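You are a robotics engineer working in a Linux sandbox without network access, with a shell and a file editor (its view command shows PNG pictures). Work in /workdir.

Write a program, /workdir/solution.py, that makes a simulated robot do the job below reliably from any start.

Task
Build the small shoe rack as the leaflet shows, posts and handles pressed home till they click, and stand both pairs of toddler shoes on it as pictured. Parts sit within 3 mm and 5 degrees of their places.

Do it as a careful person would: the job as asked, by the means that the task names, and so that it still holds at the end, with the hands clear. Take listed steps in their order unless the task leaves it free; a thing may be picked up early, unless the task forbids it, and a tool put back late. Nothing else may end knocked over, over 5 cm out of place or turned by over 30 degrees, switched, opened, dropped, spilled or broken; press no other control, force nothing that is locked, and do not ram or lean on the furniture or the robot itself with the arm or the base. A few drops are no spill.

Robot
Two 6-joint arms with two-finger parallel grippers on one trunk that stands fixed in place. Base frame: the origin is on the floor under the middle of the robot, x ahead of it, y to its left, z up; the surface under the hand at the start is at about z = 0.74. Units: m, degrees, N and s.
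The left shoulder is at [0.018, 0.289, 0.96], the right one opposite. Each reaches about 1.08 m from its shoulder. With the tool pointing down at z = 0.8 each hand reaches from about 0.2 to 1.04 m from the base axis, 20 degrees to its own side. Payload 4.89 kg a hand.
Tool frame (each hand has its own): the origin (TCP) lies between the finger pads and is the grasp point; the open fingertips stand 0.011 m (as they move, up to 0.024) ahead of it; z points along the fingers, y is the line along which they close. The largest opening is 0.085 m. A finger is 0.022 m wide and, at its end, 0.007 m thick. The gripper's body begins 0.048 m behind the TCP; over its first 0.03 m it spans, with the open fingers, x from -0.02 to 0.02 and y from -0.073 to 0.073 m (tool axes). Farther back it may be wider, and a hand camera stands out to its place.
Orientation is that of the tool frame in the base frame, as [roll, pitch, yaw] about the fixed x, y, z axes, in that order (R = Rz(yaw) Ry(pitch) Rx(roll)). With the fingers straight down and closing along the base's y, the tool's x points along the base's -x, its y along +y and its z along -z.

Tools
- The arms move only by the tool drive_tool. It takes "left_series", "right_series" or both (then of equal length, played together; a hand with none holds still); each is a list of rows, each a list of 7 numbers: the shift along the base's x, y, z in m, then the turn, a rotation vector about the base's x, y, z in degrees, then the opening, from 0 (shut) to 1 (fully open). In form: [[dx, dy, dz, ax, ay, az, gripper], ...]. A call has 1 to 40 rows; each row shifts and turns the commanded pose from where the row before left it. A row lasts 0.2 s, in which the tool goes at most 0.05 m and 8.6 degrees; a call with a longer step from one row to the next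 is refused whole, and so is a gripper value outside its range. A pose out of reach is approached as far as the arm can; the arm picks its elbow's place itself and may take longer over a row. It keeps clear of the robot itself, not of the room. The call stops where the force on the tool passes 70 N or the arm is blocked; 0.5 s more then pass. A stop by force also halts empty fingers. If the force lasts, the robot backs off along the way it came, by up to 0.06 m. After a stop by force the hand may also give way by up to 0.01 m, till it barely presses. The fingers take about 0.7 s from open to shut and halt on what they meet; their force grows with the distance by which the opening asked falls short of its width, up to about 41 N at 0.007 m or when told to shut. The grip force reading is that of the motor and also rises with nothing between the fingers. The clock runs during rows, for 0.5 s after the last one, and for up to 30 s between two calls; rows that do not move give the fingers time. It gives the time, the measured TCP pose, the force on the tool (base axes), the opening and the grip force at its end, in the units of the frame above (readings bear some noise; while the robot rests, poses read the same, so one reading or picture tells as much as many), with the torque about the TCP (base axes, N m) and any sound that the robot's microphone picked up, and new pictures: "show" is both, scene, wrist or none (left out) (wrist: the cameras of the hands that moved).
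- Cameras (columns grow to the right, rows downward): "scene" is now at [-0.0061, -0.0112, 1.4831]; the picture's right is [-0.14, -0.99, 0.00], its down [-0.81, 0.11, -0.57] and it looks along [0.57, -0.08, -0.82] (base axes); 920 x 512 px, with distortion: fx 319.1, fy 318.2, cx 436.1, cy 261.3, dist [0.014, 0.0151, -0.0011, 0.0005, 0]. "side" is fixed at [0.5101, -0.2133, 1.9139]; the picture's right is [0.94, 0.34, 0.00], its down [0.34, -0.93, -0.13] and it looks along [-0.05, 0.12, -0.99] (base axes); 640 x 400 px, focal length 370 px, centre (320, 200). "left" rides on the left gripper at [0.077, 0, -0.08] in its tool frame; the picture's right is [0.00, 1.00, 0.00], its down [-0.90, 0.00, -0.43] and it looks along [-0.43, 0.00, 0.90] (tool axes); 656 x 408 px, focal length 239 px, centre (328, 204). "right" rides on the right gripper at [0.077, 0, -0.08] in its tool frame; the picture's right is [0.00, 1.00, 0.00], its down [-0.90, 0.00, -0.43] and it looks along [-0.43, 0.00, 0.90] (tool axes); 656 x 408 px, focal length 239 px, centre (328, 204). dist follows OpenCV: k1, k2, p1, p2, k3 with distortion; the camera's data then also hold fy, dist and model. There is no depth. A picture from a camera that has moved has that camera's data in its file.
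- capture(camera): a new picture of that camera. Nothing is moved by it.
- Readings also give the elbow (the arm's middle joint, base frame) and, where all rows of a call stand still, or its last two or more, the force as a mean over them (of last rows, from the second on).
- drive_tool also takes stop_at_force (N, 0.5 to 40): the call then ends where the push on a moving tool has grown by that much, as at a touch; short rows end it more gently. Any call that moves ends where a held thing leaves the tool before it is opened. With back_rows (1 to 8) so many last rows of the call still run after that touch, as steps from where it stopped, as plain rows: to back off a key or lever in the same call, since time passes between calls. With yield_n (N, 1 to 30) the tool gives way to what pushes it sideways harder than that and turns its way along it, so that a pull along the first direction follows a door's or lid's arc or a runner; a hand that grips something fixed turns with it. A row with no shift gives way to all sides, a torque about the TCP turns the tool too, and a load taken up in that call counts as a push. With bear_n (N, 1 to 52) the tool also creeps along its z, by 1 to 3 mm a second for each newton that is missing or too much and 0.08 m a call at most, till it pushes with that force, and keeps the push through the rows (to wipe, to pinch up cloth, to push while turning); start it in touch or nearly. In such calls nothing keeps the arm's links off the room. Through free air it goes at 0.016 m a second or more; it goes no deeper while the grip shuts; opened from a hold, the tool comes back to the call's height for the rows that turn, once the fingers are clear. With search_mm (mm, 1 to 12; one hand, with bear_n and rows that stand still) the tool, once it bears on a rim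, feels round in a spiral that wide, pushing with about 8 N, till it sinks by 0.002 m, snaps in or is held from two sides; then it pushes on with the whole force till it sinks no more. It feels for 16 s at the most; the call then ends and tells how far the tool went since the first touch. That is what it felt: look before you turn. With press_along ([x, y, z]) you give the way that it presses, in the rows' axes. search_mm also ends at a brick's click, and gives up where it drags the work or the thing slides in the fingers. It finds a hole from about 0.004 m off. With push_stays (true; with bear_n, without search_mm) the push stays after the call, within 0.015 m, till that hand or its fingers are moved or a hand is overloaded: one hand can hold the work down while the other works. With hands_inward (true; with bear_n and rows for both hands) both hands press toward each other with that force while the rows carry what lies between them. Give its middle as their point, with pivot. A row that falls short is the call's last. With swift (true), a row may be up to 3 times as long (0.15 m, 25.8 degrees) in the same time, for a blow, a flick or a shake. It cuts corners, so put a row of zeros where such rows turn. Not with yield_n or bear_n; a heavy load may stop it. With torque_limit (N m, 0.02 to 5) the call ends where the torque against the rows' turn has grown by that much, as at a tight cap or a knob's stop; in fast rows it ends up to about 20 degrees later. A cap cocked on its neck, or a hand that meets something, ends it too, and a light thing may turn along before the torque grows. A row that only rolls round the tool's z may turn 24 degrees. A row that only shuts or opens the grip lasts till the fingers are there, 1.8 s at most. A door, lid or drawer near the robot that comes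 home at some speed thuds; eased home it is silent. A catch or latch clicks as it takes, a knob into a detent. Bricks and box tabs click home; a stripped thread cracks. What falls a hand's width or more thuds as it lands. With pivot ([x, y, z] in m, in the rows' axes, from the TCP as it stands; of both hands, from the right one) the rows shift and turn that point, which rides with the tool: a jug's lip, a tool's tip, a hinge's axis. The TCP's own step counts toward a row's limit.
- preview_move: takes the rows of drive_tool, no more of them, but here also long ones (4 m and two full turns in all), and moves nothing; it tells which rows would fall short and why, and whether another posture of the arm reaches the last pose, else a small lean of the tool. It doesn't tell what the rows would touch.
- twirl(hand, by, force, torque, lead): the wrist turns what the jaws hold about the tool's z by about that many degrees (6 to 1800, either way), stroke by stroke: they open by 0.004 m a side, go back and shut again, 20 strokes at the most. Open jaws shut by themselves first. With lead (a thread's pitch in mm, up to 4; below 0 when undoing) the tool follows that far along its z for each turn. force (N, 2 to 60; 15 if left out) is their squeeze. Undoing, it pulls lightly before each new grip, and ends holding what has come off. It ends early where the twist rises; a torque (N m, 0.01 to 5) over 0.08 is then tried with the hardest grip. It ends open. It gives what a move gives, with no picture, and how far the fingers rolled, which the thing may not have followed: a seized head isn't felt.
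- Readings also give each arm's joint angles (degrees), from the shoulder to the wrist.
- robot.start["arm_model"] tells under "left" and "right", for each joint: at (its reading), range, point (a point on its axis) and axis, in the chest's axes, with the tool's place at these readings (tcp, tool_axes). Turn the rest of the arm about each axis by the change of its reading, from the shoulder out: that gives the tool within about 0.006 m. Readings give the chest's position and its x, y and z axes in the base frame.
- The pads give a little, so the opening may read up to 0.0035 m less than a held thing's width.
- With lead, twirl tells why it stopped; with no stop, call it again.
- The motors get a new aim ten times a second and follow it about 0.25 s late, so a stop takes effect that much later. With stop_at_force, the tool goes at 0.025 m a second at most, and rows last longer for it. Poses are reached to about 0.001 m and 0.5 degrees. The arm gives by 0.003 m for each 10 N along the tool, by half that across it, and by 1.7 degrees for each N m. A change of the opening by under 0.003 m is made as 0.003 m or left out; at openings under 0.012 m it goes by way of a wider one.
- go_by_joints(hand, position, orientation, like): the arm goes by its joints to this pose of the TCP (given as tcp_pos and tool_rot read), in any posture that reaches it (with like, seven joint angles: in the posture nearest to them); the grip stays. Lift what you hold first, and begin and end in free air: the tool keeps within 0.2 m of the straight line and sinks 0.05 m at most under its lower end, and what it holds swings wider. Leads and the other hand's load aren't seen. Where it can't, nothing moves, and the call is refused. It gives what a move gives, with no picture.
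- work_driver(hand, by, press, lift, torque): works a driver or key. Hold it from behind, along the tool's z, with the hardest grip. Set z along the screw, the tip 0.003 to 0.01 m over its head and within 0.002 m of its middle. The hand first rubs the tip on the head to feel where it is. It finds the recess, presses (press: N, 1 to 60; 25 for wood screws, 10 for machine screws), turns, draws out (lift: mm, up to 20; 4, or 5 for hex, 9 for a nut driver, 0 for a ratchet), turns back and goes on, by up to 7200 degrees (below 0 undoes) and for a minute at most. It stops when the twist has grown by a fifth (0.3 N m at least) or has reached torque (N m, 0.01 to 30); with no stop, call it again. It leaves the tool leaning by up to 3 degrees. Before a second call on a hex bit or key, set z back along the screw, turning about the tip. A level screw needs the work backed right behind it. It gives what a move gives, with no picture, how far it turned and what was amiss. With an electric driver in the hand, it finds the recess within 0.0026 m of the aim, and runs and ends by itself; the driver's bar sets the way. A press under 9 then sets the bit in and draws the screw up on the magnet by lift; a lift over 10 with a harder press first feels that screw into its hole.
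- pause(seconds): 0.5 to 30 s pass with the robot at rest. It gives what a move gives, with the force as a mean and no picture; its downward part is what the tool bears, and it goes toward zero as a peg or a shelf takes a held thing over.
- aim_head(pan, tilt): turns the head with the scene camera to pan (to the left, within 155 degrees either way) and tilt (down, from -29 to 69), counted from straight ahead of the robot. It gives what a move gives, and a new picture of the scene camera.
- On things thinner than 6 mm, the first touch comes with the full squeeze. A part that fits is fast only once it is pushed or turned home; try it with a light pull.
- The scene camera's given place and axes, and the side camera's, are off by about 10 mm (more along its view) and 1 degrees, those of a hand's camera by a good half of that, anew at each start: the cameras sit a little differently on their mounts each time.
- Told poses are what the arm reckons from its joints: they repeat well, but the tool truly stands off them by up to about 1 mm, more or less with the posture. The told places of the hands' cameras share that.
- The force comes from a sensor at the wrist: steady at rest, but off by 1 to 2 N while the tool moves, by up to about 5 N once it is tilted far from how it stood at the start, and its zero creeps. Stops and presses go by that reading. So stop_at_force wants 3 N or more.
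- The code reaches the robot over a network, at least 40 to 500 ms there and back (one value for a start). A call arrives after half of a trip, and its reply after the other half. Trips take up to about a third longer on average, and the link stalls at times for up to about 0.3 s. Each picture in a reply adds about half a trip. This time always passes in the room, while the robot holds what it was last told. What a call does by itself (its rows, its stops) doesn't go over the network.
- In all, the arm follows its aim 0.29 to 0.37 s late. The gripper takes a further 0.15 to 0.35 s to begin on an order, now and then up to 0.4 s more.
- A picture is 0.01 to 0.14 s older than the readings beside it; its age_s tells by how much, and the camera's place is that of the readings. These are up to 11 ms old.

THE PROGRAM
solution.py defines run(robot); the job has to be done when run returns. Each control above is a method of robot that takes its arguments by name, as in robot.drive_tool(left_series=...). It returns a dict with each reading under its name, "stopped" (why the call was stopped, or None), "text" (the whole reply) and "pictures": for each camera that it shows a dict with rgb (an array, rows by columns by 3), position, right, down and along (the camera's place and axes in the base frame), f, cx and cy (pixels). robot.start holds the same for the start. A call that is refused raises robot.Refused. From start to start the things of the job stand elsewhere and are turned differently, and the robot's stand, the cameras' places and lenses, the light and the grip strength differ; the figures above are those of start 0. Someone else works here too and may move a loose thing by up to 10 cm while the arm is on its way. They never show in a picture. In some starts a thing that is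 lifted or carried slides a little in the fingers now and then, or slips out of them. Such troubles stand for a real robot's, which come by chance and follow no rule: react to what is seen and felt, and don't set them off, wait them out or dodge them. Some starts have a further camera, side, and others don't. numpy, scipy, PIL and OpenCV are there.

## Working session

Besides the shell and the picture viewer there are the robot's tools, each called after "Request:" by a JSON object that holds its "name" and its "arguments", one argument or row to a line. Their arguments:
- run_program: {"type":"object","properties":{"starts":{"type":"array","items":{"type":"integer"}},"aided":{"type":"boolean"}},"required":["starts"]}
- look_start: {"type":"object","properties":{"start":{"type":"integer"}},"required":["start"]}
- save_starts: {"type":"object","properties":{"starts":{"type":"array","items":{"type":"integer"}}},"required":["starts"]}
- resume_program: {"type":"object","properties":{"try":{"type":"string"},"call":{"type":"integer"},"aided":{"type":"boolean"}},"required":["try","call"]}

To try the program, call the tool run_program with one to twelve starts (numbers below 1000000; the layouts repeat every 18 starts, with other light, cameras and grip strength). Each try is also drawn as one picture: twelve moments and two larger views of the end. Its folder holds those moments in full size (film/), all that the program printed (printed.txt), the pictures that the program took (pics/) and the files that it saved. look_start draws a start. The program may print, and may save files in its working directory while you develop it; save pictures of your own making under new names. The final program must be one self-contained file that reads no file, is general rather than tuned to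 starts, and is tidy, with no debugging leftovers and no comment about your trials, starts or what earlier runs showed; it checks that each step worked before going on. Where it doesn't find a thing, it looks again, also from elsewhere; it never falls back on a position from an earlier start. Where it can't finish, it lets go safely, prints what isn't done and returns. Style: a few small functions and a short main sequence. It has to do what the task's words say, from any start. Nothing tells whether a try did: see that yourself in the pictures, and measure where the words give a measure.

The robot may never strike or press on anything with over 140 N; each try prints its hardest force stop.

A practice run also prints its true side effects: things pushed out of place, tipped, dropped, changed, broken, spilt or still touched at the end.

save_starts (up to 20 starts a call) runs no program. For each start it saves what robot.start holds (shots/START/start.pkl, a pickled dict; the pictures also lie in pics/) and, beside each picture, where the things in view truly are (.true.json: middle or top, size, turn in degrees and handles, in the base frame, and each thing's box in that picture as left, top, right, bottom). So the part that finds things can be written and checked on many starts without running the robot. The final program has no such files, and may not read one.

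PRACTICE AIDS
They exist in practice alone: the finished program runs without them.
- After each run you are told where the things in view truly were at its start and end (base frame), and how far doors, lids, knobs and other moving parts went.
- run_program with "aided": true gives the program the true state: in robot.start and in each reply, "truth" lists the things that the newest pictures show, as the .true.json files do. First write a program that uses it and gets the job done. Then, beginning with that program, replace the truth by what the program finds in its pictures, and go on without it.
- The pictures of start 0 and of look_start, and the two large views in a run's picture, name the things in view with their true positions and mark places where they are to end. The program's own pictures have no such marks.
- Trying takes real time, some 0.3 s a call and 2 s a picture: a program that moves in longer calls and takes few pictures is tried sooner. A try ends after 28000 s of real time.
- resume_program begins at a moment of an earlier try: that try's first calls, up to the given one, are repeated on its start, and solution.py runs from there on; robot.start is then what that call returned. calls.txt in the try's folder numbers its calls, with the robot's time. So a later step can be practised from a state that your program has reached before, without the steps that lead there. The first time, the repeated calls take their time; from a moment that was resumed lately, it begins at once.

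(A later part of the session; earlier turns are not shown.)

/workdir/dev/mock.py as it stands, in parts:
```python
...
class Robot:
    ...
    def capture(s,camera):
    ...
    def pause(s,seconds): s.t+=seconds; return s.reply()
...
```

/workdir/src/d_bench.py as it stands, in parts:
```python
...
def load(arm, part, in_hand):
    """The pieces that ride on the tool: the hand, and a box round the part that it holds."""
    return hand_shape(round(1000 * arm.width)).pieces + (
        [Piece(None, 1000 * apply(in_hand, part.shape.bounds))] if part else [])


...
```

Request:
{"name": "run_program", "arguments": {
  "starts": [107,109,110,111,112,113,114,115,116,117,118,119]
}}

```text
start 107: the program ran to its end; ended at 860 s after 316 calls; force stops 0; side effects: none; picture: runs/029_start107/film.png
truly, at the start (base frame, m): bottom tier middle [0.587, 0.098, 0.767], turned -91.0 degrees; end rail middle [0.323, 0.124, 0.773], turned -179.0 degrees; end rail middle [0.405, 0.284, 0.773], turned -91.0 degrees; shelf rod middle [0.493, -0.151, 0.763], turned -1.0 degrees; shelf rod middle [0.492, -0.193, 0.763], turned -1.0 degrees; shelf rod middle [0.491, -0.235, 0.763], turned -1.0 degrees; shelf rod middle [0.49, -0.277, 0.763], turned -1.0 degrees; shelf rod middle [0.49, -0.319, 0.763], turned -1.0 degrees; left pink toddler shoe middle [0.61, 0.378, 0.783], turned -5.0 degrees; right pink toddler shoe middle [0.422, 0.568, 0.78], turned 90.0 degrees; left teal toddler shoe middle [0.621, 0.489, 0.783], turned 143.0 degrees; right teal toddler shoe middle [0.417, 0.377, 0.783], turned 6.0 degrees; rack post middle [0.362, 0.138, 0.812], turned -91.0 degrees; rack post middle [0.434, 0.137, 0.812], turned -91.0 degrees; rack post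 middle [0.36, 0.066, 0.812], turned -91.0 degrees; rack post middle [0.432, 0.065, 0.812], turned -91.0 degrees
truly, at the end (base frame, m): bottom tier middle [0.588, 0.098, 0.767], turned -91.0 degrees; end rail middle [0.585, -0.067, 0.89], turned -91.0 degrees; end rail middle [0.592, 0.263, 0.89], turned 89.0 degrees; shelf rod middle [0.649, 0.095, 0.898], turned 89.0 degrees; shelf rod middle [0.619, 0.096, 0.898], turned 89.0 degrees; shelf rod middle [0.589, 0.097, 0.898], turned 89.0 degrees; shelf rod middle [0.558, 0.097, 0.898], turned 89.0 degrees; shelf rod middle [0.529, 0.098, 0.898], turned 89.0 degrees; left pink toddler shoe middle [0.593, 0.205, 0.937], turned -2.0 degrees; right pink toddler shoe middle [0.591, 0.139, 0.937], turned -1.0 degrees; left teal toddler shoe middle [0.591, 0.057, 0.937], turned -1.0 degrees; right teal toddler shoe middle [0.588, -0.008, 0.937], turned 0.0 degrees; rack post middle [0.531, 0.264, 0.824], turned -89.0 degrees; rack post middle [0.651, 0.262, 0.824], turned -90.0 degrees; rack post middle [0.525, -0.066, 0.824], turned -92.0 degrees; rack post middle [0.644, -0.068, 0.824], turned -90.0 degrees
rod: it slipped out; looking again
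handle: the handle has moved; looking again

start 109: the program ran to its end; ended at 690 s after 270 calls; force stops 0; side effects: none; picture: runs/029_start109/film.png
truly, at the start (base frame, m): bottom tier middle [0.715, -0.055, 0.767], turned -92.0 degrees; end rail middle [0.503, 0.1, 0.773], turned -90.0 degrees; end rail middle [0.503, 0.168, 0.773], turned -90.0 degrees; shelf rod middle [0.598, -0.266, 0.763], turned 0.0 degrees; shelf rod middle [0.598, -0.308, 0.763], turned 0.0 degrees; shelf rod middle [0.598, -0.35, 0.763], turned 0.0 degrees; shelf rod middle [0.598, -0.392, 0.763], turned 0.0 degrees; shelf rod middle [0.598, -0.434, 0.763], turned 0.0 degrees; left pink toddler shoe middle [0.688, 0.26, 0.783], turned 4.0 degrees; right pink toddler shoe middle [0.466, 0.349, 0.783], turned 8.0 degrees; left teal toddler shoe middle [0.702, 0.445, 0.781], turned 13.0 degrees; right teal toddler shoe middle [0.513, 0.26, 0.783], turned 7.0 degrees; rack post middle [0.462, 0.021, 0.812], turned -90.0 degrees; rack post middle [0.534, 0.021, 0.812], turned -90.0 degrees; rack post middle [0.462, -0.051, 0.812], turned -90.0 degrees; rack post middle [0.534, -0.051, 0.812], turned -90.0 degrees
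truly, at the end (base frame, m): bottom tier middle [0.716, -0.055, 0.767], turned -92.0 degrees; end rail middle [0.712, -0.22, 0.89], turned -92.0 degrees; end rail middle [0.721, 0.11, 0.89], turned 88.0 degrees; shelf rod middle [0.777, -0.058, 0.898], turned 88.0 degrees; shelf rod middle [0.746, -0.057, 0.898], turned 88.0 degrees; shelf rod middle [0.716, -0.055, 0.898], turned 88.0 degrees; shelf rod middle [0.686, -0.055, 0.898], turned 88.0 degrees; shelf rod middle [0.657, -0.054, 0.898], turned 88.0 degrees; left pink toddler shoe middle [0.722, 0.052, 0.937], turned -3.0 degrees; right pink toddler shoe middle [0.72, -0.013, 0.937], turned -1.0 degrees; left teal toddler shoe middle [0.718, -0.095, 0.937], turned -1.0 degrees; right teal toddler shoe middle [0.715, -0.162, 0.937], turned 0.0 degrees; rack post middle [0.651, -0.218, 0.824], turned -92.0 degrees; rack post middle [0.78, 0.108, 0.824], turned -92.0 degrees; rack post middle [0.771, -0.222, 0.824], turned -92.0 degrees; rack post middle [0.66, 0.112, 0.824], turned -91.0 degrees

start 110: the program ran to its end; ended at 623 s after 266 calls; force stops 0; side effects: none; picture: runs/029_start110/film.png
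truly, at the start (base frame, m): bottom tier middle [0.588, -0.065, 0.767], turned -90.0 degrees; end rail middle [0.403, 0.05, 0.773], turned -90.0 degrees; end rail middle [0.403, 0.118, 0.773], turned -90.0 degrees; shelf rod middle [0.498, -0.316, 0.763], turned 0.0 degrees; shelf rod middle [0.498, -0.358, 0.763], turned 0.0 degrees; shelf rod middle [0.498, -0.4, 0.763], turned 0.0 degrees; shelf rod middle [0.498, -0.442, 0.763], turned 0.0 degrees; shelf rod middle [0.498, -0.484, 0.763], turned 0.0 degrees; left pink toddler shoe middle [0.588, 0.21, 0.783], turned 4.0 degrees; right pink toddler shoe middle [0.424, 0.341, 0.783], turned -80.0 degrees; left teal toddler shoe middle [0.624, 0.406, 0.78], turned -100.0 degrees; right teal toddler shoe middle [0.405, 0.22, 0.783], turned 7.0 degrees; rack post middle [0.362, -0.029, 0.812], turned -90.0 degrees; rack post middle [0.434, -0.029, 0.812], turned -90.0 degrees; rack post middle [0.362, -0.101, 0.812], turned -90.0 degrees; rack post middle [0.434, -0.101, 0.812], turned -90.0 degrees
truly, at the end (base frame, m): bottom tier middle [0.588, -0.065, 0.767], turned -90.0 degrees; end rail middle [0.589, -0.23, 0.89], turned -90.0 degrees; end rail middle [0.588, 0.101, 0.89], turned 90.0 degrees; shelf rod middle [0.649, -0.066, 0.898], turned -90.0 degrees; shelf rod middle [0.619, -0.066, 0.898], turned -90.0 degrees; shelf rod middle [0.588, -0.066, 0.898], turned -90.0 degrees; shelf rod middle [0.558, -0.066, 0.898], turned -90.0 degrees; shelf rod middle [0.528, -0.064, 0.898], turned -90.0 degrees; left pink toddler shoe middle [0.59, 0.043, 0.937], turned 0.0 degrees; right pink toddler shoe middle [0.592, -0.023, 0.937], turned -1.0 degrees; left teal toddler shoe middle [0.589, -0.106,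 0.937], turned -2.0 degrees; right teal toddler shoe middle [0.591, -0.173, 0.937], turned 0.0 degrees; rack post middle [0.528, 0.1, 0.824], turned -89.0 degrees; rack post middle [0.648, 0.1, 0.824], turned -88.0 degrees; rack post middle [0.528, -0.23, 0.824], turned -91.0 degrees; rack post middle [0.648, -0.23, 0.824], turned -89.0 degrees

start 111: the program ran to its end; ended at 736 s after 285 calls; force stops 0; side effects: none; picture: runs/029_start111/film.png
truly, at the start (base frame, m): bottom tier middle [0.638, -0.065, 0.767], turned -90.0 degrees; end rail middle [0.453, 0.05, 0.773], turned -90.0 degrees; end rail middle [0.437, 0.118, 0.773], turned -113.0 degrees; shelf rod middle [0.548, -0.316, 0.763], turned 0.0 degrees; shelf rod middle [0.548, -0.358, 0.763], turned 0.0 degrees; shelf rod middle [0.548, -0.4, 0.763], turned 0.0 degrees; shelf rod middle [0.548, -0.442, 0.763], turned 0.0 degrees; shelf rod middle [0.548, -0.484, 0.763], turned 0.0 degrees; left pink toddler shoe middle [0.638, 0.21, 0.783], turned 4.0 degrees; right pink toddler shoe middle [0.416, 0.329, 0.783], turned 155.0 degrees; left teal toddler shoe middle [0.602, 0.413, 0.778], turned -20.0 degrees; right teal toddler shoe middle [0.416, 0.212, 0.783], turned -174.0 degrees; rack post middle [0.412, -0.029, 0.812], turned -90.0 degrees; rack post middle [0.484, -0.029, 0.812], turned -90.0 degrees; rack post middle [0.412, -0.101, 0.812], turned -90.0 degrees; rack post middle [0.484, -0.101, 0.812], turned -90.0 degrees
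truly, at the end (base frame, m): bottom tier middle [0.638, -0.065, 0.767], turned -90.0 degrees; end rail middle [0.638, -0.23, 0.89], turned -90.0 degrees; end rail middle [0.638, 0.1, 0.89], turned 90.0 degrees; shelf rod middle [0.698, -0.066, 0.898], turned 90.0 degrees; shelf rod middle [0.669, -0.064, 0.898], turned -90.0 degrees; shelf rod middle [0.639, -0.064, 0.898], turned 90.0 degrees; shelf rod middle [0.609, -0.064, 0.898], turned 90.0 degrees; shelf rod middle [0.579, -0.065, 0.898], turned 90.0 degrees; left pink toddler shoe middle [0.641, 0.044, 0.937], turned -1.0 degrees; right pink toddler shoe middle [0.641, -0.024, 0.937], turned 1.0 degrees; left teal toddler shoe middle [0.641, -0.104, 0.937], turned 1.0 degrees; right teal toddler shoe middle [0.641, -0.173, 0.937], turned 0.0 degrees; rack post middle [0.578, 0.1, 0.824], turned -87.0 degrees; rack post middle [0.698, 0.1, 0.824], turned -88.0 degrees; rack post middle [0.578, -0.23, 0.824], turned -94.0 degrees; rack post middle [0.698, -0.23, 0.824], turned -93.0 degrees

start 112: the program ran to its end; ended at 752 s after 281 calls; force stops 0; side effects: none; picture: runs/029_start112/film.png
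truly, at the start (base frame, m): bottom tier middle [0.588, 0.035, 0.767], turned -90.0 degrees; end rail middle [0.365, 0.156, 0.773], turned -76.0 degrees; end rail middle [0.418, 0.235, 0.773], turned -99.0 degrees; shelf rod middle [0.498, -0.216, 0.763], turned 0.0 degrees; shelf rod middle [0.498, -0.258, 0.763], turned 0.0 degrees; shelf rod middle [0.498, -0.3, 0.763], turned 0.0 degrees; shelf rod middle [0.498, -0.342, 0.763], turned 0.0 degrees; shelf rod middle [0.498, -0.384, 0.763], turned 0.0 degrees; left pink toddler shoe middle [0.588, 0.31, 0.783], turned 4.0 degrees; right pink toddler shoe middle [0.419, 0.463, 0.783], turned 131.0 degrees; left teal toddler shoe middle [0.618, 0.442, 0.783], turned -132.0 degrees; right teal toddler shoe middle [0.405, 0.317, 0.783], turned 174.0 degrees; rack post middle [0.362, 0.071, 0.812], turned -90.0 degrees; rack post middle [0.434, 0.071, 0.812], turned -90.0 degrees; rack post middle [0.362, -0.001, 0.812], turned -90.0 degrees; rack post middle [0.434, -0.001, 0.812], turned -90.0 degrees
truly, at the end (base frame, m): bottom tier middle [0.588, 0.035, 0.767], turned -90.0 degrees; end rail middle [0.589, -0.13, 0.89], turned -90.0 degrees; end rail middle [0.588, 0.201, 0.89], turned 90.0 degrees; shelf rod middle [0.648, 0.037, 0.898], turned 90.0 degrees; shelf rod middle [0.618, 0.036, 0.898], turned 90.0 degrees; shelf rod middle [0.589, 0.037, 0.898], turned 90.0 degrees; shelf rod middle [0.558, 0.037, 0.898], turned -90.0 degrees; shelf rod middle [0.529, 0.037, 0.898], turned 90.0 degrees; left pink toddler shoe middle [0.591, 0.144, 0.937], turned -1.0 degrees; right pink toddler shoe middle [0.591, 0.077, 0.937], turned 0.0 degrees; left teal toddler shoe middle [0.591, -0.005, 0.937],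 turned 0.0 degrees; right teal toddler shoe middle [0.589, -0.073, 0.937], turned 0.0 degrees; rack post middle [0.528, 0.2, 0.824], turned -89.0 degrees; rack post middle [0.648, 0.2, 0.824], turned -88.0 degrees; rack post middle [0.528, -0.13, 0.824], turned -90.0 degrees; rack post middle [0.648, -0.13, 0.824], turned -92.0 degrees

start 113: the program ran to its end; ended at 726 s after 269 calls; force stops 0; side effects: none; picture: runs/029_start113/film.png
truly, at the start (base frame, m): bottom tier middle [0.692, -0.009, 0.767], turned -91.0 degrees; end rail middle [0.469, 0.12, 0.773], turned -91.0 degrees; end rail middle [0.51, 0.177, 0.773], turned -91.0 degrees; shelf rod middle [0.597, -0.259, 0.763], turned -1.0 degrees; shelf rod middle [0.597, -0.301, 0.763], turned -1.0 degrees; shelf rod middle [0.596, -0.343, 0.763], turned -1.0 degrees; shelf rod middle [0.595, -0.385, 0.763], turned -1.0 degrees; shelf rod middle [0.595, -0.427, 0.763], turned -1.0 degrees; left pink toddler shoe middle [0.697, 0.265, 0.783], turned 3.0 degrees; right pink toddler shoe middle [0.494, 0.411, 0.783], turned -87.0 degrees; left teal toddler shoe middle [0.742, 0.418, 0.783], turned 22.0 degrees; right teal toddler shoe middle [0.522, 0.269, 0.783], turned 6.0 degrees; rack post middle [0.466, 0.031, 0.812], turned -91.0 degrees; rack post middle [0.538, 0.029, 0.812], turned -91.0 degrees; rack post middle [0.465, -0.041, 0.812], turned -91.0 degrees; rack post middle [0.537, -0.043, 0.812], turned -91.0 degrees
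truly, at the end (base frame, m): bottom tier middle [0.692, -0.009, 0.767], turned -91.0 degrees; end rail middle [0.691, -0.174, 0.89], turned -91.0 degrees; end rail middle [0.695, 0.156, 0.89], turned 89.0 degrees; shelf rod middle [0.753, -0.011, 0.899], turned 89.0 degrees; shelf rod middle [0.723, -0.011, 0.898], turned 89.0 degrees; shelf rod middle [0.693, -0.01, 0.898], turned 89.0 degrees; shelf rod middle [0.663, -0.01, 0.898], turned 89.0 degrees; shelf rod middle [0.633, -0.009, 0.898], turned 89.0 degrees; left pink toddler shoe middle [0.697, 0.098, 0.937], turned -2.0 degrees; right pink toddler shoe middle [0.695, 0.032, 0.937], turned -1.0 degrees; left teal toddler shoe middle [0.694, -0.05, 0.937], turned -2.0 degrees; right teal toddler shoe middle [0.694, -0.117, 0.937], turned 0.0 degrees; rack post middle [0.635, 0.156, 0.824], turned -87.0 degrees; rack post middle [0.755, 0.155, 0.824], turned -91.0 degrees; rack post middle [0.63, -0.173, 0.824], turned -91.0 degrees; rack post middle [0.75, -0.175, 0.824], turned -91.0 degrees

start 114: the program ran to its end; ended at 771 s after 319 calls; force stops 0; side effects: none; picture: runs/029_start114/film.png
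truly, at the start (base frame, m): bottom tier middle [0.738, -0.015, 0.767], turned -90.0 degrees; end rail middle [0.553, 0.1, 0.773], turned -90.0 degrees; end rail middle [0.553, 0.168, 0.773], turned -90.0 degrees; shelf rod middle [0.648, -0.266, 0.763], turned 0.0 degrees; shelf rod middle [0.648, -0.308, 0.763], turned 0.0 degrees; shelf rod middle [0.648, -0.35, 0.763], turned 0.0 degrees; shelf rod middle [0.648, -0.392, 0.763], turned 0.0 degrees; shelf rod middle [0.648, -0.434, 0.763], turned 0.0 degrees; left pink toddler shoe middle [0.782, 0.267, 0.783], turned 173.0 degrees; right pink toddler shoe middle [0.536, 0.447, 0.781], turned 79.0 degrees; left teal toddler shoe middle [0.744, 0.422, 0.783], turned 155.0 degrees; right teal toddler shoe middle [0.563, 0.26, 0.783], turned 7.0 degrees; rack post middle [0.512, 0.021, 0.812], turned -90.0 degrees; rack post middle [0.584, 0.021, 0.812], turned -90.0 degrees; rack post middle [0.512, -0.051, 0.812], turned -90.0 degrees; rack post middle [0.584, -0.051, 0.812], turned -90.0 degrees
truly, at the end (base frame, m): bottom tier middle [0.738, -0.015, 0.767], turned -90.0 degrees; end rail middle [0.739, -0.18, 0.89], turned -90.0 degrees; end rail middle [0.739, 0.15, 0.89], turned 90.0 degrees; shelf rod middle [0.799, -0.014, 0.899], turned 90.0 degrees; shelf rod middle [0.769, -0.015, 0.898], turned 90.0 degrees; shelf rod middle [0.739, -0.015, 0.898], turned 90.0 degrees; shelf rod middle [0.709, -0.014, 0.898], turned 90.0 degrees; shelf rod middle [0.679, -0.014, 0.898], turned 90.0 degrees; left pink toddler shoe middle [0.742, 0.092, 0.937], turned 0.0 degrees; right pink toddler shoe middle [0.741, 0.025, 0.937], turned 0.0 degrees; left teal toddler shoe middle [0.741, -0.056, 0.937],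 turned 0.0 degrees; right teal toddler shoe middle [0.741, -0.122, 0.937], turned 0.0 degrees; rack post middle [0.678, 0.15, 0.824], turned -97.0 degrees; rack post middle [0.798, 0.15, 0.824], turned -89.0 degrees; rack post middle [0.678, -0.18, 0.824], turned -98.0 degrees; rack post middle [0.798, -0.18, 0.824], turned -99.0 degrees
right pink shoe: the right pink shoe is no longer where it was; looking again
left teal shoe: the left teal shoe slipped out; looking again

start 115: the program ran to its end; ended at 696 s after 288 calls; force stops 0; side effects: none; picture: runs/029_start115/film.png
truly, at the start (base frame, m): bottom tier middle [0.543, -0.052, 0.767], turned -89.0 degrees; end rail middle [0.357, 0.06, 0.773], turned -89.0 degrees; end rail middle [0.356, 0.128, 0.773], turned -89.0 degrees; shelf rod middle [0.457, -0.304, 0.763], turned 1.0 degrees; shelf rod middle [0.457, -0.346, 0.763], turned 1.0 degrees; shelf rod middle [0.458, -0.388, 0.763], turned 1.0 degrees; shelf rod middle [0.458, -0.43, 0.763], turned 1.0 degrees; shelf rod middle [0.459, -0.472, 0.763], turned 1.0 degrees; left pink toddler shoe middle [0.539, 0.222, 0.783], turned 5.0 degrees; right pink toddler shoe middle [0.358, 0.356, 0.783], turned -134.0 degrees; left teal toddler shoe middle [0.588, 0.363, 0.783], turned 7.0 degrees; right teal toddler shoe middle [0.364, 0.221, 0.783], turned 8.0 degrees; rack post middle [0.317, -0.019, 0.812], turned -89.0 degrees; rack post middle [0.389, -0.018, 0.812], turned -89.0 degrees; rack post middle [0.318, -0.091, 0.812], turned -89.0 degrees; rack post middle [0.39, -0.09, 0.812], turned -89.0 degrees
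truly, at the end (base frame, m): bottom tier middle [0.544, -0.052, 0.767], turned -89.0 degrees; end rail middle [0.546, -0.217, 0.89], turned -89.0 degrees; end rail middle [0.542, 0.113, 0.89], turned 91.0 degrees; shelf rod middle [0.605, -0.05, 0.898], turned -89.0 degrees; shelf rod middle [0.575, -0.05, 0.898], turned -89.0 degrees; shelf rod middle [0.545, -0.051, 0.898], turned -89.0 degrees; shelf rod middle [0.515, -0.051, 0.898], turned -89.0 degrees; shelf rod middle [0.485, -0.051, 0.898], turned -89.0 degrees; left pink toddler shoe middle [0.545, 0.056, 0.937], turned -1.0 degrees; right pink toddler shoe middle [0.547, -0.012, 0.937], turned 1.0 degrees; left teal toddler shoe middle [0.548, -0.093, 0.937], turned 0.0 degrees; right teal toddler shoe middle [0.548, -0.16, 0.937], turned 1.0 degrees; rack post middle [0.482, 0.112, 0.824], turned -87.0 degrees; rack post middle [0.602, 0.114, 0.824], turned -86.0 degrees; rack post middle [0.486, -0.218, 0.824], turned -88.0 degrees; rack post middle [0.606, -0.216, 0.824], turned -89.0 degrees

start 116: the program ran to its end; ended at 724 s after 289 calls; force stops 0; side effects: none; picture: runs/029_start116/film.png
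truly, at the start (base frame, m): bottom tier middle [0.688, 0.035, 0.767], turned -90.0 degrees; end rail middle [0.503, 0.15, 0.773], turned -90.0 degrees; end rail middle [0.472, 0.209, 0.773], turned 107.0 degrees; shelf rod middle [0.598, -0.216, 0.763], turned 0.0 degrees; shelf rod middle [0.598, -0.258, 0.763], turned 0.0 degrees; shelf rod middle [0.598, -0.3, 0.763], turned 0.0 degrees; shelf rod middle [0.598, -0.342, 0.763], turned 0.0 degrees; shelf rod middle [0.598, -0.384, 0.763], turned 0.0 degrees; left pink toddler shoe middle [0.688, 0.31, 0.783], turned 4.0 degrees; right pink toddler shoe middle [0.472, 0.445, 0.783], turned 114.0 degrees; left teal toddler shoe middle [0.693, 0.448, 0.783], turned 179.0 degrees; right teal toddler shoe middle [0.513, 0.311, 0.783], turned 7.0 degrees; rack post middle [0.462, 0.071, 0.812], turned -90.0 degrees; rack post middle [0.534, 0.071, 0.812], turned -90.0 degrees; rack post middle [0.462, -0.001, 0.812], turned -90.0 degrees; rack post middle [0.534, -0.001, 0.812], turned -90.0 degrees
truly, at the end (base frame, m): bottom tier middle [0.689, 0.035, 0.767], turned -90.0 degrees; end rail middle [0.689, -0.13, 0.89], turned -90.0 degrees; end rail middle [0.689, 0.2, 0.89], turned 90.0 degrees; shelf rod middle [0.749, 0.035, 0.898], turned -90.0 degrees; shelf rod middle [0.719, 0.035, 0.898], turned -90.0 degrees; shelf rod middle [0.689, 0.036, 0.898], turned -90.0 degrees; shelf rod middle [0.66, 0.034, 0.898], turned -90.0 degrees; shelf rod middle [0.629, 0.035, 0.898], turned -90.0 degrees; left pink toddler shoe middle [0.692, 0.142, 0.937], turned 0.0 degrees; right pink toddler shoe middle [0.692, 0.077, 0.937], turned 1.0 degrees; left teal toddler shoe middle [0.692, -0.007, 0.937], turned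 0.0 degrees; right teal toddler shoe middle [0.692, -0.074, 0.937], turned 1.0 degrees; rack post middle [0.628, 0.2, 0.824], turned -89.0 degrees; rack post middle [0.748, 0.2, 0.824], turned -87.0 degrees; rack post middle [0.629, -0.13, 0.824], turned -92.0 degrees; rack post middle [0.749, -0.13, 0.824], turned -91.0 degrees
left pink shoe: the left pink shoe has moved; looking again

start 117: the program ran to its end; ended at 829 s after 315 calls; force stops 0; side effects: none; picture: runs/029_start117/film.png
truly, at the start (base frame, m): bottom tier middle [0.693, -0.026, 0.767], turned -90.0 degrees; end rail middle [0.508, 0.09, 0.773], turned -90.0 degrees; end rail middle [0.509, 0.158, 0.773], turned -90.0 degrees; shelf rod middle [0.601, -0.276, 0.763], turned 0.0 degrees; shelf rod middle [0.601, -0.318, 0.763], turned 0.0 degrees; shelf rod middle [0.601, -0.36, 0.763], turned 0.0 degrees; shelf rod middle [0.601, -0.402, 0.763], turned 0.0 degrees; shelf rod middle [0.6, -0.444, 0.763], turned 0.0 degrees; left pink toddler shoe middle [0.689, 0.452, 0.778], turned -22.0 degrees; right pink toddler shoe middle [0.496, 0.379, 0.783], turned 149.0 degrees; left teal toddler shoe middle [0.68, 0.311, 0.783], turned -179.0 degrees; right teal toddler shoe middle [0.523, 0.234, 0.783], turned -12.0 degrees; rack post middle [0.467, 0.011, 0.812], turned -90.0 degrees; rack post middle [0.539, 0.011, 0.812], turned -90.0 degrees; rack post middle [0.466, -0.061, 0.812], turned -90.0 degrees; rack post middle [0.538, -0.061, 0.812], turned -90.0 degrees
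truly, at the end (base frame, m): bottom tier middle [0.693, -0.026, 0.767], turned -90.0 degrees; end rail middle [0.692, -0.19, 0.89], turned -90.0 degrees; end rail middle [0.694, 0.14, 0.89], turned 90.0 degrees; shelf rod middle [0.753, -0.025, 0.898], turned 90.0 degrees; shelf rod middle [0.723, -0.024, 0.898], turned 90.0 degrees; shelf rod middle [0.693, -0.024, 0.898], turned 90.0 degrees; shelf rod middle [0.663, -0.024, 0.898], turned 90.0 degrees; shelf rod middle [0.633, -0.025, 0.898], turned 90.0 degrees; left pink toddler shoe middle [0.696, 0.082, 0.937], turned -1.0 degrees; right pink toddler shoe middle [0.696, 0.015, 0.937], turned -1.0 degrees; left teal toddler shoe middle [0.694, -0.066, 0.937], turned -1.0 degrees; right teal toddler shoe middle [0.695, -0.133, 0.937], turned 0.0 degrees; rack post middle [0.634, 0.139, 0.824], turned -91.0 degrees; rack post middle [0.754, 0.139, 0.824], turned -99.0 degrees; rack post middle [0.632, -0.19, 0.824], turned -91.0 degrees; rack post middle [0.752, -0.191, 0.824], turned -91.0 degrees
left pink shoe: the fingers met something on their way round the left pink shoe; looking again
left pink shoe: the left arm ran into something; looking again
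left pink shoe: the left arm ran into something; looking again

start 118: the program ran to its end; ended at 672 s after 278 calls; force stops 0; side effects: none; picture: runs/029_start118/film.png
truly, at the start (base frame, m): bottom tier middle [0.638, -0.015, 0.767], turned -90.0 degrees; end rail middle [0.453, 0.1, 0.773], turned -90.0 degrees; end rail middle [0.472, 0.17, 0.773], turned -98.0 degrees; shelf rod middle [0.548, -0.266, 0.763], turned 0.0 degrees; shelf rod middle [0.548, -0.308, 0.763], turned 0.0 degrees; shelf rod middle [0.548, -0.35, 0.763], turned 0.0 degrees; shelf rod middle [0.548, -0.392, 0.763], turned 0.0 degrees; shelf rod middle [0.548, -0.434, 0.763], turned 0.0 degrees; left pink toddler shoe middle [0.638, 0.26, 0.783], turned 4.0 degrees; right pink toddler shoe middle [0.413, 0.42, 0.783], turned -37.0 degrees; left teal toddler shoe middle [0.641, 0.393, 0.783], turned -5.0 degrees; right teal toddler shoe middle [0.463, 0.26, 0.783], turned 7.0 degrees; rack post middle [0.412, 0.021, 0.812], turned -90.0 degrees; rack post middle [0.484, 0.021, 0.812], turned -90.0 degrees; rack post middle [0.412, -0.051, 0.812], turned -90.0 degrees; rack post middle [0.484, -0.051, 0.812], turned -90.0 degrees
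truly, at the end (base frame, m): bottom tier middle [0.638, -0.015, 0.767], turned -90.0 degrees; end rail middle [0.639, -0.18, 0.89], turned -90.0 degrees; end rail middle [0.638, 0.15, 0.89], turned 90.0 degrees; shelf rod middle [0.698, -0.015, 0.898], turned 90.0 degrees; shelf rod middle [0.668, -0.015, 0.898], turned -90.0 degrees; shelf rod middle [0.638, -0.015, 0.898], turned -90.0 degrees; shelf rod middle [0.609, -0.016, 0.898], turned -90.0 degrees; shelf rod middle [0.579, -0.015, 0.898], turned -90.0 degrees; left pink toddler shoe middle [0.641, 0.092, 0.937], turned -1.0 degrees; right pink toddler shoe middle [0.642, 0.026, 0.937], turned 0.0 degrees; left teal toddler shoe middle [0.641, -0.056, 0.937], turned 0.0 degrees; right teal toddler shoe middle [0.641, -0.122, 0.937], turned 1.0 degrees; rack post middle [0.578, 0.15, 0.824], turned -90.0 degrees; rack post middle [0.698, 0.15, 0.824], turned -88.0 degrees; rack post middle [0.578, -0.18, 0.824], turned -92.0 degrees; rack post middle [0.698, -0.18, 0.824], turned -78.0 degrees

start 119: the program ran to its end; ended at 647 s after 268 calls; force stops 0; side effects: none; picture: runs/029_start119/film.png
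truly, at the start (base frame, m): bottom tier middle [0.688, -0.015, 0.767], turned -90.0 degrees; end rail middle [0.503, 0.1, 0.773], turned -90.0 degrees; end rail middle [0.503, 0.168, 0.773], turned -90.0 degrees; shelf rod middle [0.598, -0.266, 0.763], turned 0.0 degrees; shelf rod middle [0.598, -0.308, 0.763], turned 0.0 degrees; shelf rod middle [0.598, -0.35, 0.763], turned 0.0 degrees; shelf rod middle [0.598, -0.392, 0.763], turned 0.0 degrees; shelf rod middle [0.598, -0.434, 0.763], turned 0.0 degrees; left pink toddler shoe middle [0.688, 0.26, 0.783], turned 4.0 degrees; right pink toddler shoe middle [0.488, 0.407, 0.783], turned 160.0 degrees; left teal toddler shoe middle [0.741, 0.35, 0.783], turned -7.0 degrees; right teal toddler shoe middle [0.513, 0.26, 0.783], turned 7.0 degrees; rack post middle [0.462, 0.021, 0.812], turned -90.0 degrees; rack post middle [0.534, 0.021, 0.812], turned -90.0 degrees; rack post middle [0.462, -0.051, 0.812], turned -90.0 degrees; rack post middle [0.534, -0.051, 0.812], turned -90.0 degrees
truly, at the end (base frame, m): bottom tier middle [0.688, -0.015, 0.767], turned -90.0 degrees; end rail middle [0.689, -0.18, 0.89], turned -90.0 degrees; end rail middle [0.689, 0.15, 0.89], turned 90.0 degrees; shelf rod middle [0.749, -0.016, 0.898], turned 90.0 degrees; shelf rod middle [0.719, -0.014, 0.898], turned -90.0 degrees; shelf rod middle [0.689, -0.014, 0.898], turned -90.0 degrees; shelf rod middle [0.659, -0.014, 0.898], turned -90.0 degrees; shelf rod middle [0.629, -0.014, 0.898], turned -90.0 degrees; left pink toddler shoe middle [0.691, 0.092, 0.937], turned -1.0 degrees; right pink toddler shoe middle [0.692, 0.026, 0.937], turned 1.0 degrees; left teal toddler shoe middle [0.692, -0.056, 0.937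], turned 0.0 degrees; right teal toddler shoe middle [0.692, -0.123, 0.937], turned 1.0 degrees; rack post middle [0.628, 0.15, 0.824], turned -88.0 degrees; rack post middle [0.748, 0.15, 0.824], turned -87.0 degrees; rack post middle [0.629, -0.18, 0.824], turned -91.0 degrees; rack post middle [0.749, -0.18, 0.824], turned -92.0 degrees
```

```bash
cd /workdir; cd runs/029_start117; ls . film; ls pics | grep json | tail -52 | tr '\n' ' '; sed -n 195,275p calls.txt | awk '{printf "%s %s %s | ", $1,$2,substr($4,1,3)}'
```

```text
.:
calls.txt
film
film.png
pics
printed.txt
solution.py

film:
00_0s.png
01_30s.png
02_60s.png
03_122s.png
04_162s.png
05_207s.png
06_261s.png
07_330s.png
08_412s.png
09_545s.png
10_701s.png
11_829s.png
161_right.json 167_right.json 169_right.json 172_right.json 176_right.json 182_right.json 184_right.json 186_right.json 191_right.json 196_right.json 198_right.json 201_right.json 205_right.json 210_right.json 213_right.json 215_right.json 219_right.json 228_right.json 230_right.json 239_right.json 241_right.json 243_right.json 248_right.json 257_right.json 265_left.json 267_left.json 278_left.json 280_left.json 282_left.json 285_right.json 287_right.json 289_right.json 293_left.json 295_left.json 299_left.json 304_left.json 307_left.json 309_left.json 313_left.json 318_left.json 320_left.json 322_left.json 327_left.json 332_left.json 335_right.json 338_right.json 343_right.json 348_right.json 351_left.json 353_left.json 357_right.json 359_right.json 195 507.4 dri | 196 509.0 dri | 197 516.4 dri | 198 519.5 dri | 199 521.0 dri | 200 523.6 dri | 201 527.4 dri | 202 527.6 cap | 203 531.6 dri | 204 531.7 cap | 205 534.3 dri | 206 534.5 cap | 207 538.5 dri | 208 540.1 dri | 209 544.9 dri | 210 545.0 cap | 211 548.5 dri | 212 550.3 dri | 213 552.3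 dri | 214 559.8 dri | 215 561.7 dri | 216 563.9 dri | 217 565.8 dri | 218 568.2 dri | 219 568.4 cap | 220 570.7 dri | 221 573.2 dri | 222 576.0 dri | 223 577.9 dri | 224 583.9 dri | 225 588.0 dri | 226 588.1 cap | 227 592.2 dri | 228 592.3 cap | 229 595.6 dri | 230 597.1 dri | 231 598.2 dri | 232 599.6 dri | 233 601.5 dri | 234 603.4 dri | 235 604.4 dri | 236 606.3 dri | 237 610.5 dri | 238 610.7 cap | 239 613.2 dri | 240 613.5 cap | 241 616.0 dri | 242 616.4 cap | 243 619.5 dri | 244 623.4 dri | 245 623.5 cap | 246 626.1 dri | 247 626.2 cap | 248 628.8 dri | 249 628.9 cap | 250 662.2 dri | 251 666.3 dri | 252 666.5 cap | 253 670.5 dri | 254 670.7 cap | 255 675.4 dri | 256 677.7 dri | 257 682.6 dri | 258 682.8 cap | 259 686.9 dri | 260 688.5 dri | 261 690.3 dri | 262 692.7 dri | 263 692.8 cap | 264 701.2 dri | 265 701.4 cap | 266 703.6 dri | 267 703.8 cap | 268 708.1 dri | 269 709.9 dri | 270 717.1 dri | 271 717.2 cap | 272 720.9 dri | 273 722.4 dri | 274 724.2 dri | 275 726.2 dri | 
```

View /workdir/runs/029_start117/film.png

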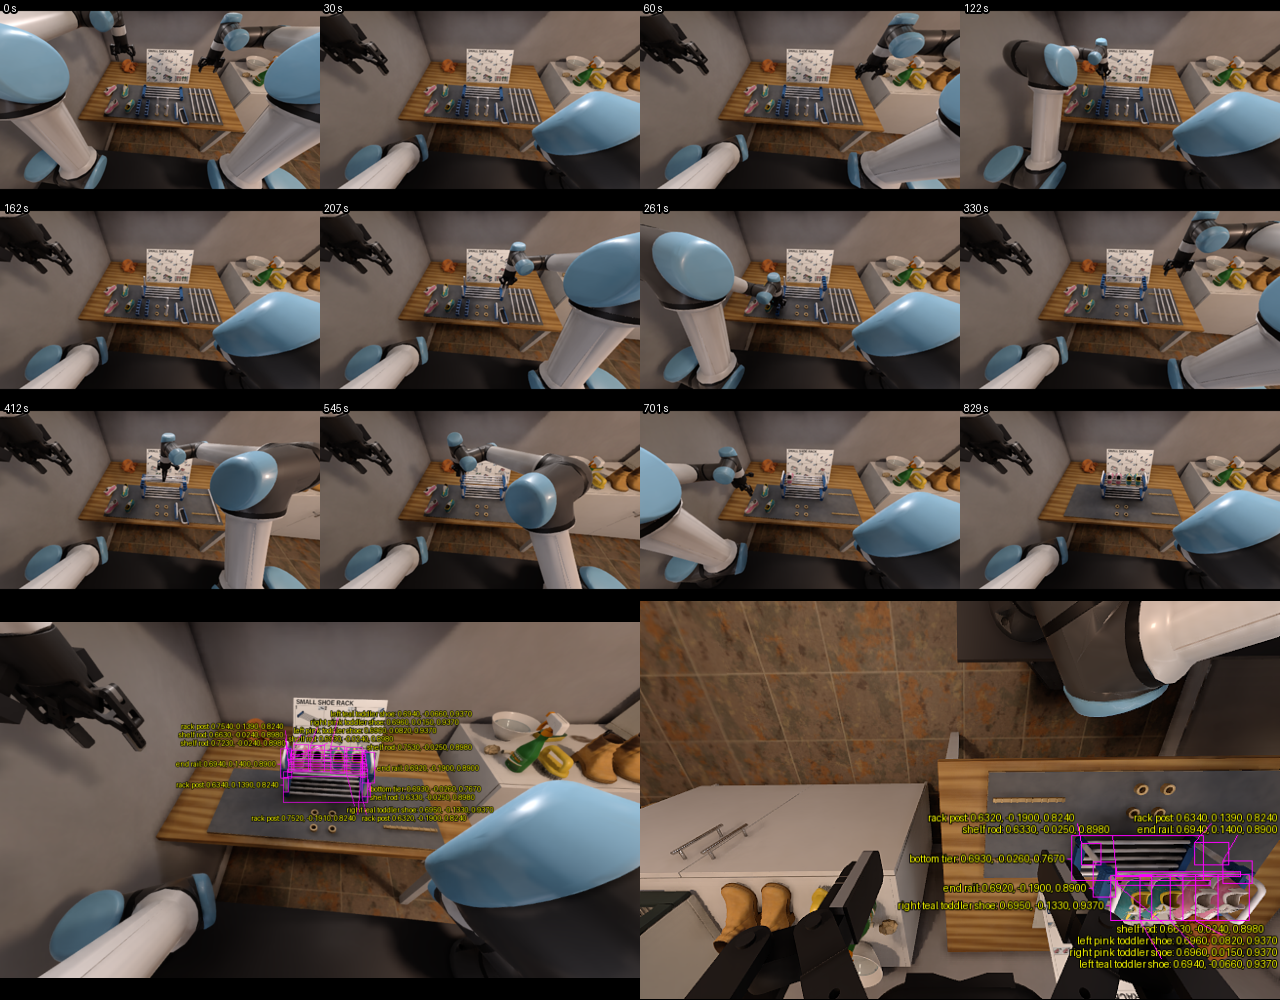

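```bash
cd /workdir; grep -A12 "MOVE left pink" runs/028_start99/log.txt | cut -c1-170 | head -30; grep wall runs/028_start99/log.txt; ls runs | grep -E "start(9|27|45|63|81)$"; for r in 015_start27 019_start45 019_start81; do grep -h "MOVE left pink" runs/$r/log.txt | cut -c1-150; done; python - <<'E'
import cv2,numpy as np,json
from scipy.spatial.transform import Rotation as R
ims=[]
for n in (265,267,293,295):
    f=f'/workdir/runs/029_start117/pics/{n}_left'; d=json.load(open(f+'.json')); C=np.c_[d['right'],d['down'],d['along']]
    Tl=C@np.linalg.inv(np.c_[(0,1,0),(-.9,0,-.43),(-.43,0,.9)]); p=np.array(d['position'])-Tl@(.077,0,-.08)
    print(n,p.round(3),R.from_matrix(Tl).as_euler('xyz',degrees=True).round(0),Tl[:,2].round(2))
    ims.append(np.clip(cv2.imread(f+'.png')*1.4,0,255).astype(np.uint8)[::-1,::-1])
cv2.imwrite('/workdir/v/a.png',np.vstack([np.hstack(ims[:2]),np.hstack(ims[2:])]))
E
```

```text
[240 t591] MOVE left pink shoe left 1.0 [ -5.2 476.8  30.3] l11y-23 l0y-0 
[243 t601]   confirm left pink shoe [73] True 0.85 
[245 t605]   confirm left pink shoe [74] True 0.84 
[245 t605]   confirm left pink shoe [73, 74] True 0.87 
[247 t612]   picked w36.0 [ 0.1 -0.7  2. ]
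[249 t617]   inhand 75 [ 0.2 -0.9 -3.2] [ 1.2 -5.7  3.9] 0.79 
[249 t617]   confirm rack [75] True 0.99 
[250 t622]   lower 4 gap 4.2 [-0.3, -1.1, 0.1]
[250 t622]   seat True  [-0.3, -1.1, 0.1]
[254 t627]   confirm rack [76] True 0.98 
[254 t627]   confirm left pink shoe [76] True 0.81 
[254 t627]   in_place True [-0.4  0.1 -0. ] [-0.   0.  -1.1]
[254 t627] DONE left pink shoe
[3 t6] wall 0.652
[33 t68] wall 0.644
009_start9
013_start27
019_start45
020_start81
[236 t640] MOVE left pink shoe left 0.8 [ -4.9 475.6  29.5] l13y-22 l0y-0 
265 [0.672 0.431 0.93 ] [180.  -0. 159.] [-0.  0. -1.]
267 [0.666 0.456 0.841] [177.   3. 158.] [ 0.06  0.04 -1.  ]
293 [0.674 0.432 0.934] [180.   0. 159.] [ 0.  0. -1.]
295 [0.684 0.458 0.841] [-180.  -13.  158.] [-0.21  0.08 -0.98]grep: runs/015_start27/log.txt: No such file or directory
grep: runs/019_start81/log.txt: No such file or directory
```

View /workdir/v/a.png

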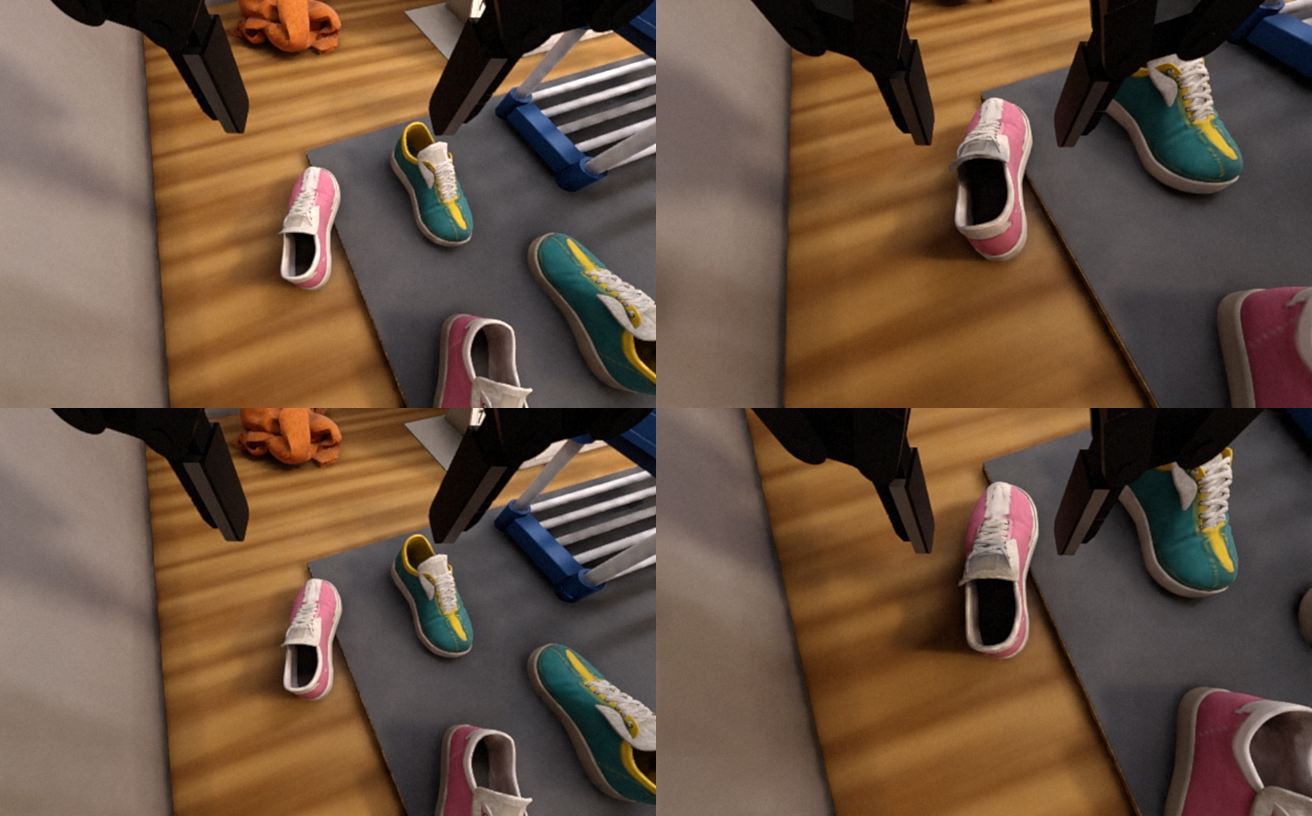

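```bash
cd /workdir; cat > solution.py <<'E'
import numpy as np, cv2
def run(robot):
    print(robot.start['text'])
    r=robot.aim_head(pan=40,tilt=35); cv2.imwrite('scene.png',r['pictures']['scene']['rgb'][...,::-1])
    for c in ('side','left','right'):
        try: cv2.imwrite(c+'.png',robot.capture(camera=c)['pictures'][c]['rgb'][...,::-1])
        except Exception as e: print(e)
    print(robot.pause(seconds=1)['text'])
E
```

```text
(no output)
```

Request:
{"name": "resume_program", "arguments": {
  "try": "029_start117",
  "call": 231
}}

```text
start 117: the program ran to its end; ended at 602 s after 5 calls; force stops 0; side effects: none; picture: runs/030_start117/film.png
truly, at the start (base frame, m): bottom tier middle [0.693, -0.026, 0.767], turned -90.0 degrees; end rail middle [0.508, 0.09, 0.773], turned -90.0 degrees; end rail middle [0.509, 0.158, 0.773], turned -90.0 degrees; shelf rod middle [0.601, -0.276, 0.763], turned 0.0 degrees; shelf rod middle [0.601, -0.318, 0.763], turned 0.0 degrees; shelf rod middle [0.601, -0.36, 0.763], turned 0.0 degrees; shelf rod middle [0.601, -0.402, 0.763], turned 0.0 degrees; shelf rod middle [0.6, -0.444, 0.763], turned 0.0 degrees; left pink toddler shoe middle [0.689, 0.452, 0.778], turned -22.0 degrees; right pink toddler shoe middle [0.496, 0.379, 0.783], turned 149.0 degrees; left teal toddler shoe middle [0.68, 0.311, 0.783], turned -179.0 degrees; right teal toddler shoe middle [0.523, 0.234, 0.783], turned -12.0 degrees; rack post middle [0.467, 0.011, 0.812], turned -90.0 degrees; rack post middle [0.539, 0.011, 0.812], turned -90.0 degrees; rack post middle [0.466, -0.061, 0.812], turned -90.0 degrees; rack post middle [0.538, -0.061, 0.812], turned -90.0 degrees
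truly, at the end (base frame, m): bottom tier middle [0.693, -0.026, 0.767], turned -90.0 degrees; end rail middle [0.692, -0.19, 0.89], turned -90.0 degrees; end rail middle [0.694, 0.14, 0.89], turned 90.0 degrees; shelf rod middle [0.753, -0.025, 0.898], turned 90.0 degrees; shelf rod middle [0.723, -0.024, 0.898], turned 90.0 degrees; shelf rod middle [0.693, -0.024, 0.898], turned 90.0 degrees; shelf rod middle [0.663, -0.024, 0.898], turned 90.0 degrees; shelf rod middle [0.633, -0.025, 0.898], turned 89.0 degrees; left pink toddler shoe middle [0.689, 0.453, 0.778], turned -21.0 degrees; right pink toddler shoe middle [0.496, 0.379, 0.783], turned 149.0 degrees; left teal toddler shoe middle [0.68, 0.311, 0.783], turned -179.0 degrees; right teal toddler shoe middle [0.523, 0.234, 0.783], turned -12.0 degrees; rack post middle [0.634, 0.14, 0.824], turned -91.0 degrees; rack post middle [0.754, 0.139, 0.824], turned -99.0 degrees; rack post middle [0.632, -0.191, 0.824], turned -91.0 degrees; rack post middle [0.752, -0.191, 0.824], turned -91.0 degrees
time_s: 598.2
left_tcp_pos: [0.6674, 0.4558, 0.837]
left_tool_rot: [-176.8, 0.1, 157.4]
left_ft_force: [0.2, 0.0, -0.3]
left_moment: [0.02, 0.04, 0.03]
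left_width: 0.0705
left_finger_force: 0.0
left_joint angles: [-17.1, 28.1, 0.0, 102.1, 128.1, 87.4, -39.8]
left_elbow: [0.253, 0.4719, 1.335]
right_tcp_pos: [0.3004, -0.5497, 1.2501]
right_tool_rot: [179.8, 0.0, -179.9]
right_ft_force: [0.4, -0.3, 0.3]
right_moment: [0.05, 0.07, 0.02]
right_width: 0.0847
right_finger_force: 0.1
right_joint angles: [-57.9, -30.6, 0.0, 95.4, 64.6, 89.9, -57.9]
right_elbow: [-0.049, -0.2332, 1.3259]
left joints allow a turn about the tool's z of: [130.0, -210.0]
the left forearm leant on something, up to 57 N
chest position: [0.0002, -0.0002, 0.96]
chest axes: [[1.0, 0.0001, 0.0], [-0.0001, 1.0, 0.0002], [0.0, -0.0002, 1.0]]
head pan, tilt: [4.3, 51.3]
hardest press of base, trunk or arm so far: 66 N
stops so far: 2
stopped in row 3 (left hand): the arm was blocked; the commanded pose is now the measured one
time_s: 602.2
left_tcp_pos: [0.6675, 0.4556, 0.8365]
left_tool_rot: [-176.7, 0.1, 157.4]
left_ft_force: [0.1, -0.7, 0.4]
left_mean force: [0.14, -0.54, 0.04]
left_moment: [0.09, 0.03, 0.02]
left_width: 0.0705
left_finger_force: 0.1
left_joint angles: [-17.2, 28.1, 0.0, 102.1, 128.2, 87.4, -39.8]
left_elbow: [0.254, 0.4722, 1.3351]
right_tcp_pos: [0.3002, -0.5498, 1.2502]
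right_tool_rot: [179.8, 0.0, -179.9]
right_ft_force: [0.5, 0.0, 0.2]
right_mean force: [0.49, -0.16, 0.19]
right_moment: [0.01, 0.09, 0.0]
right_width: 0.0847
right_finger_force: 0.1
right_joint angles: [-57.9, -30.6, 0.0, 95.4, 64.6, 89.9, -57.9]
right_elbow: [-0.049, -0.2332, 1.3259]
the left forearm leant on something, up to 4 N
chest position: [0.0001, -0.0002, 0.96]
chest axes: [[1.0, 0.0, 0.0001], [0.0, 1.0, 0.0002], [-0.0001, -0.0002, 1.0]]
head pan, tilt: [39.9, 35.0]
hardest press of base, trunk or arm so far: 66 N
stops so far: 2
```

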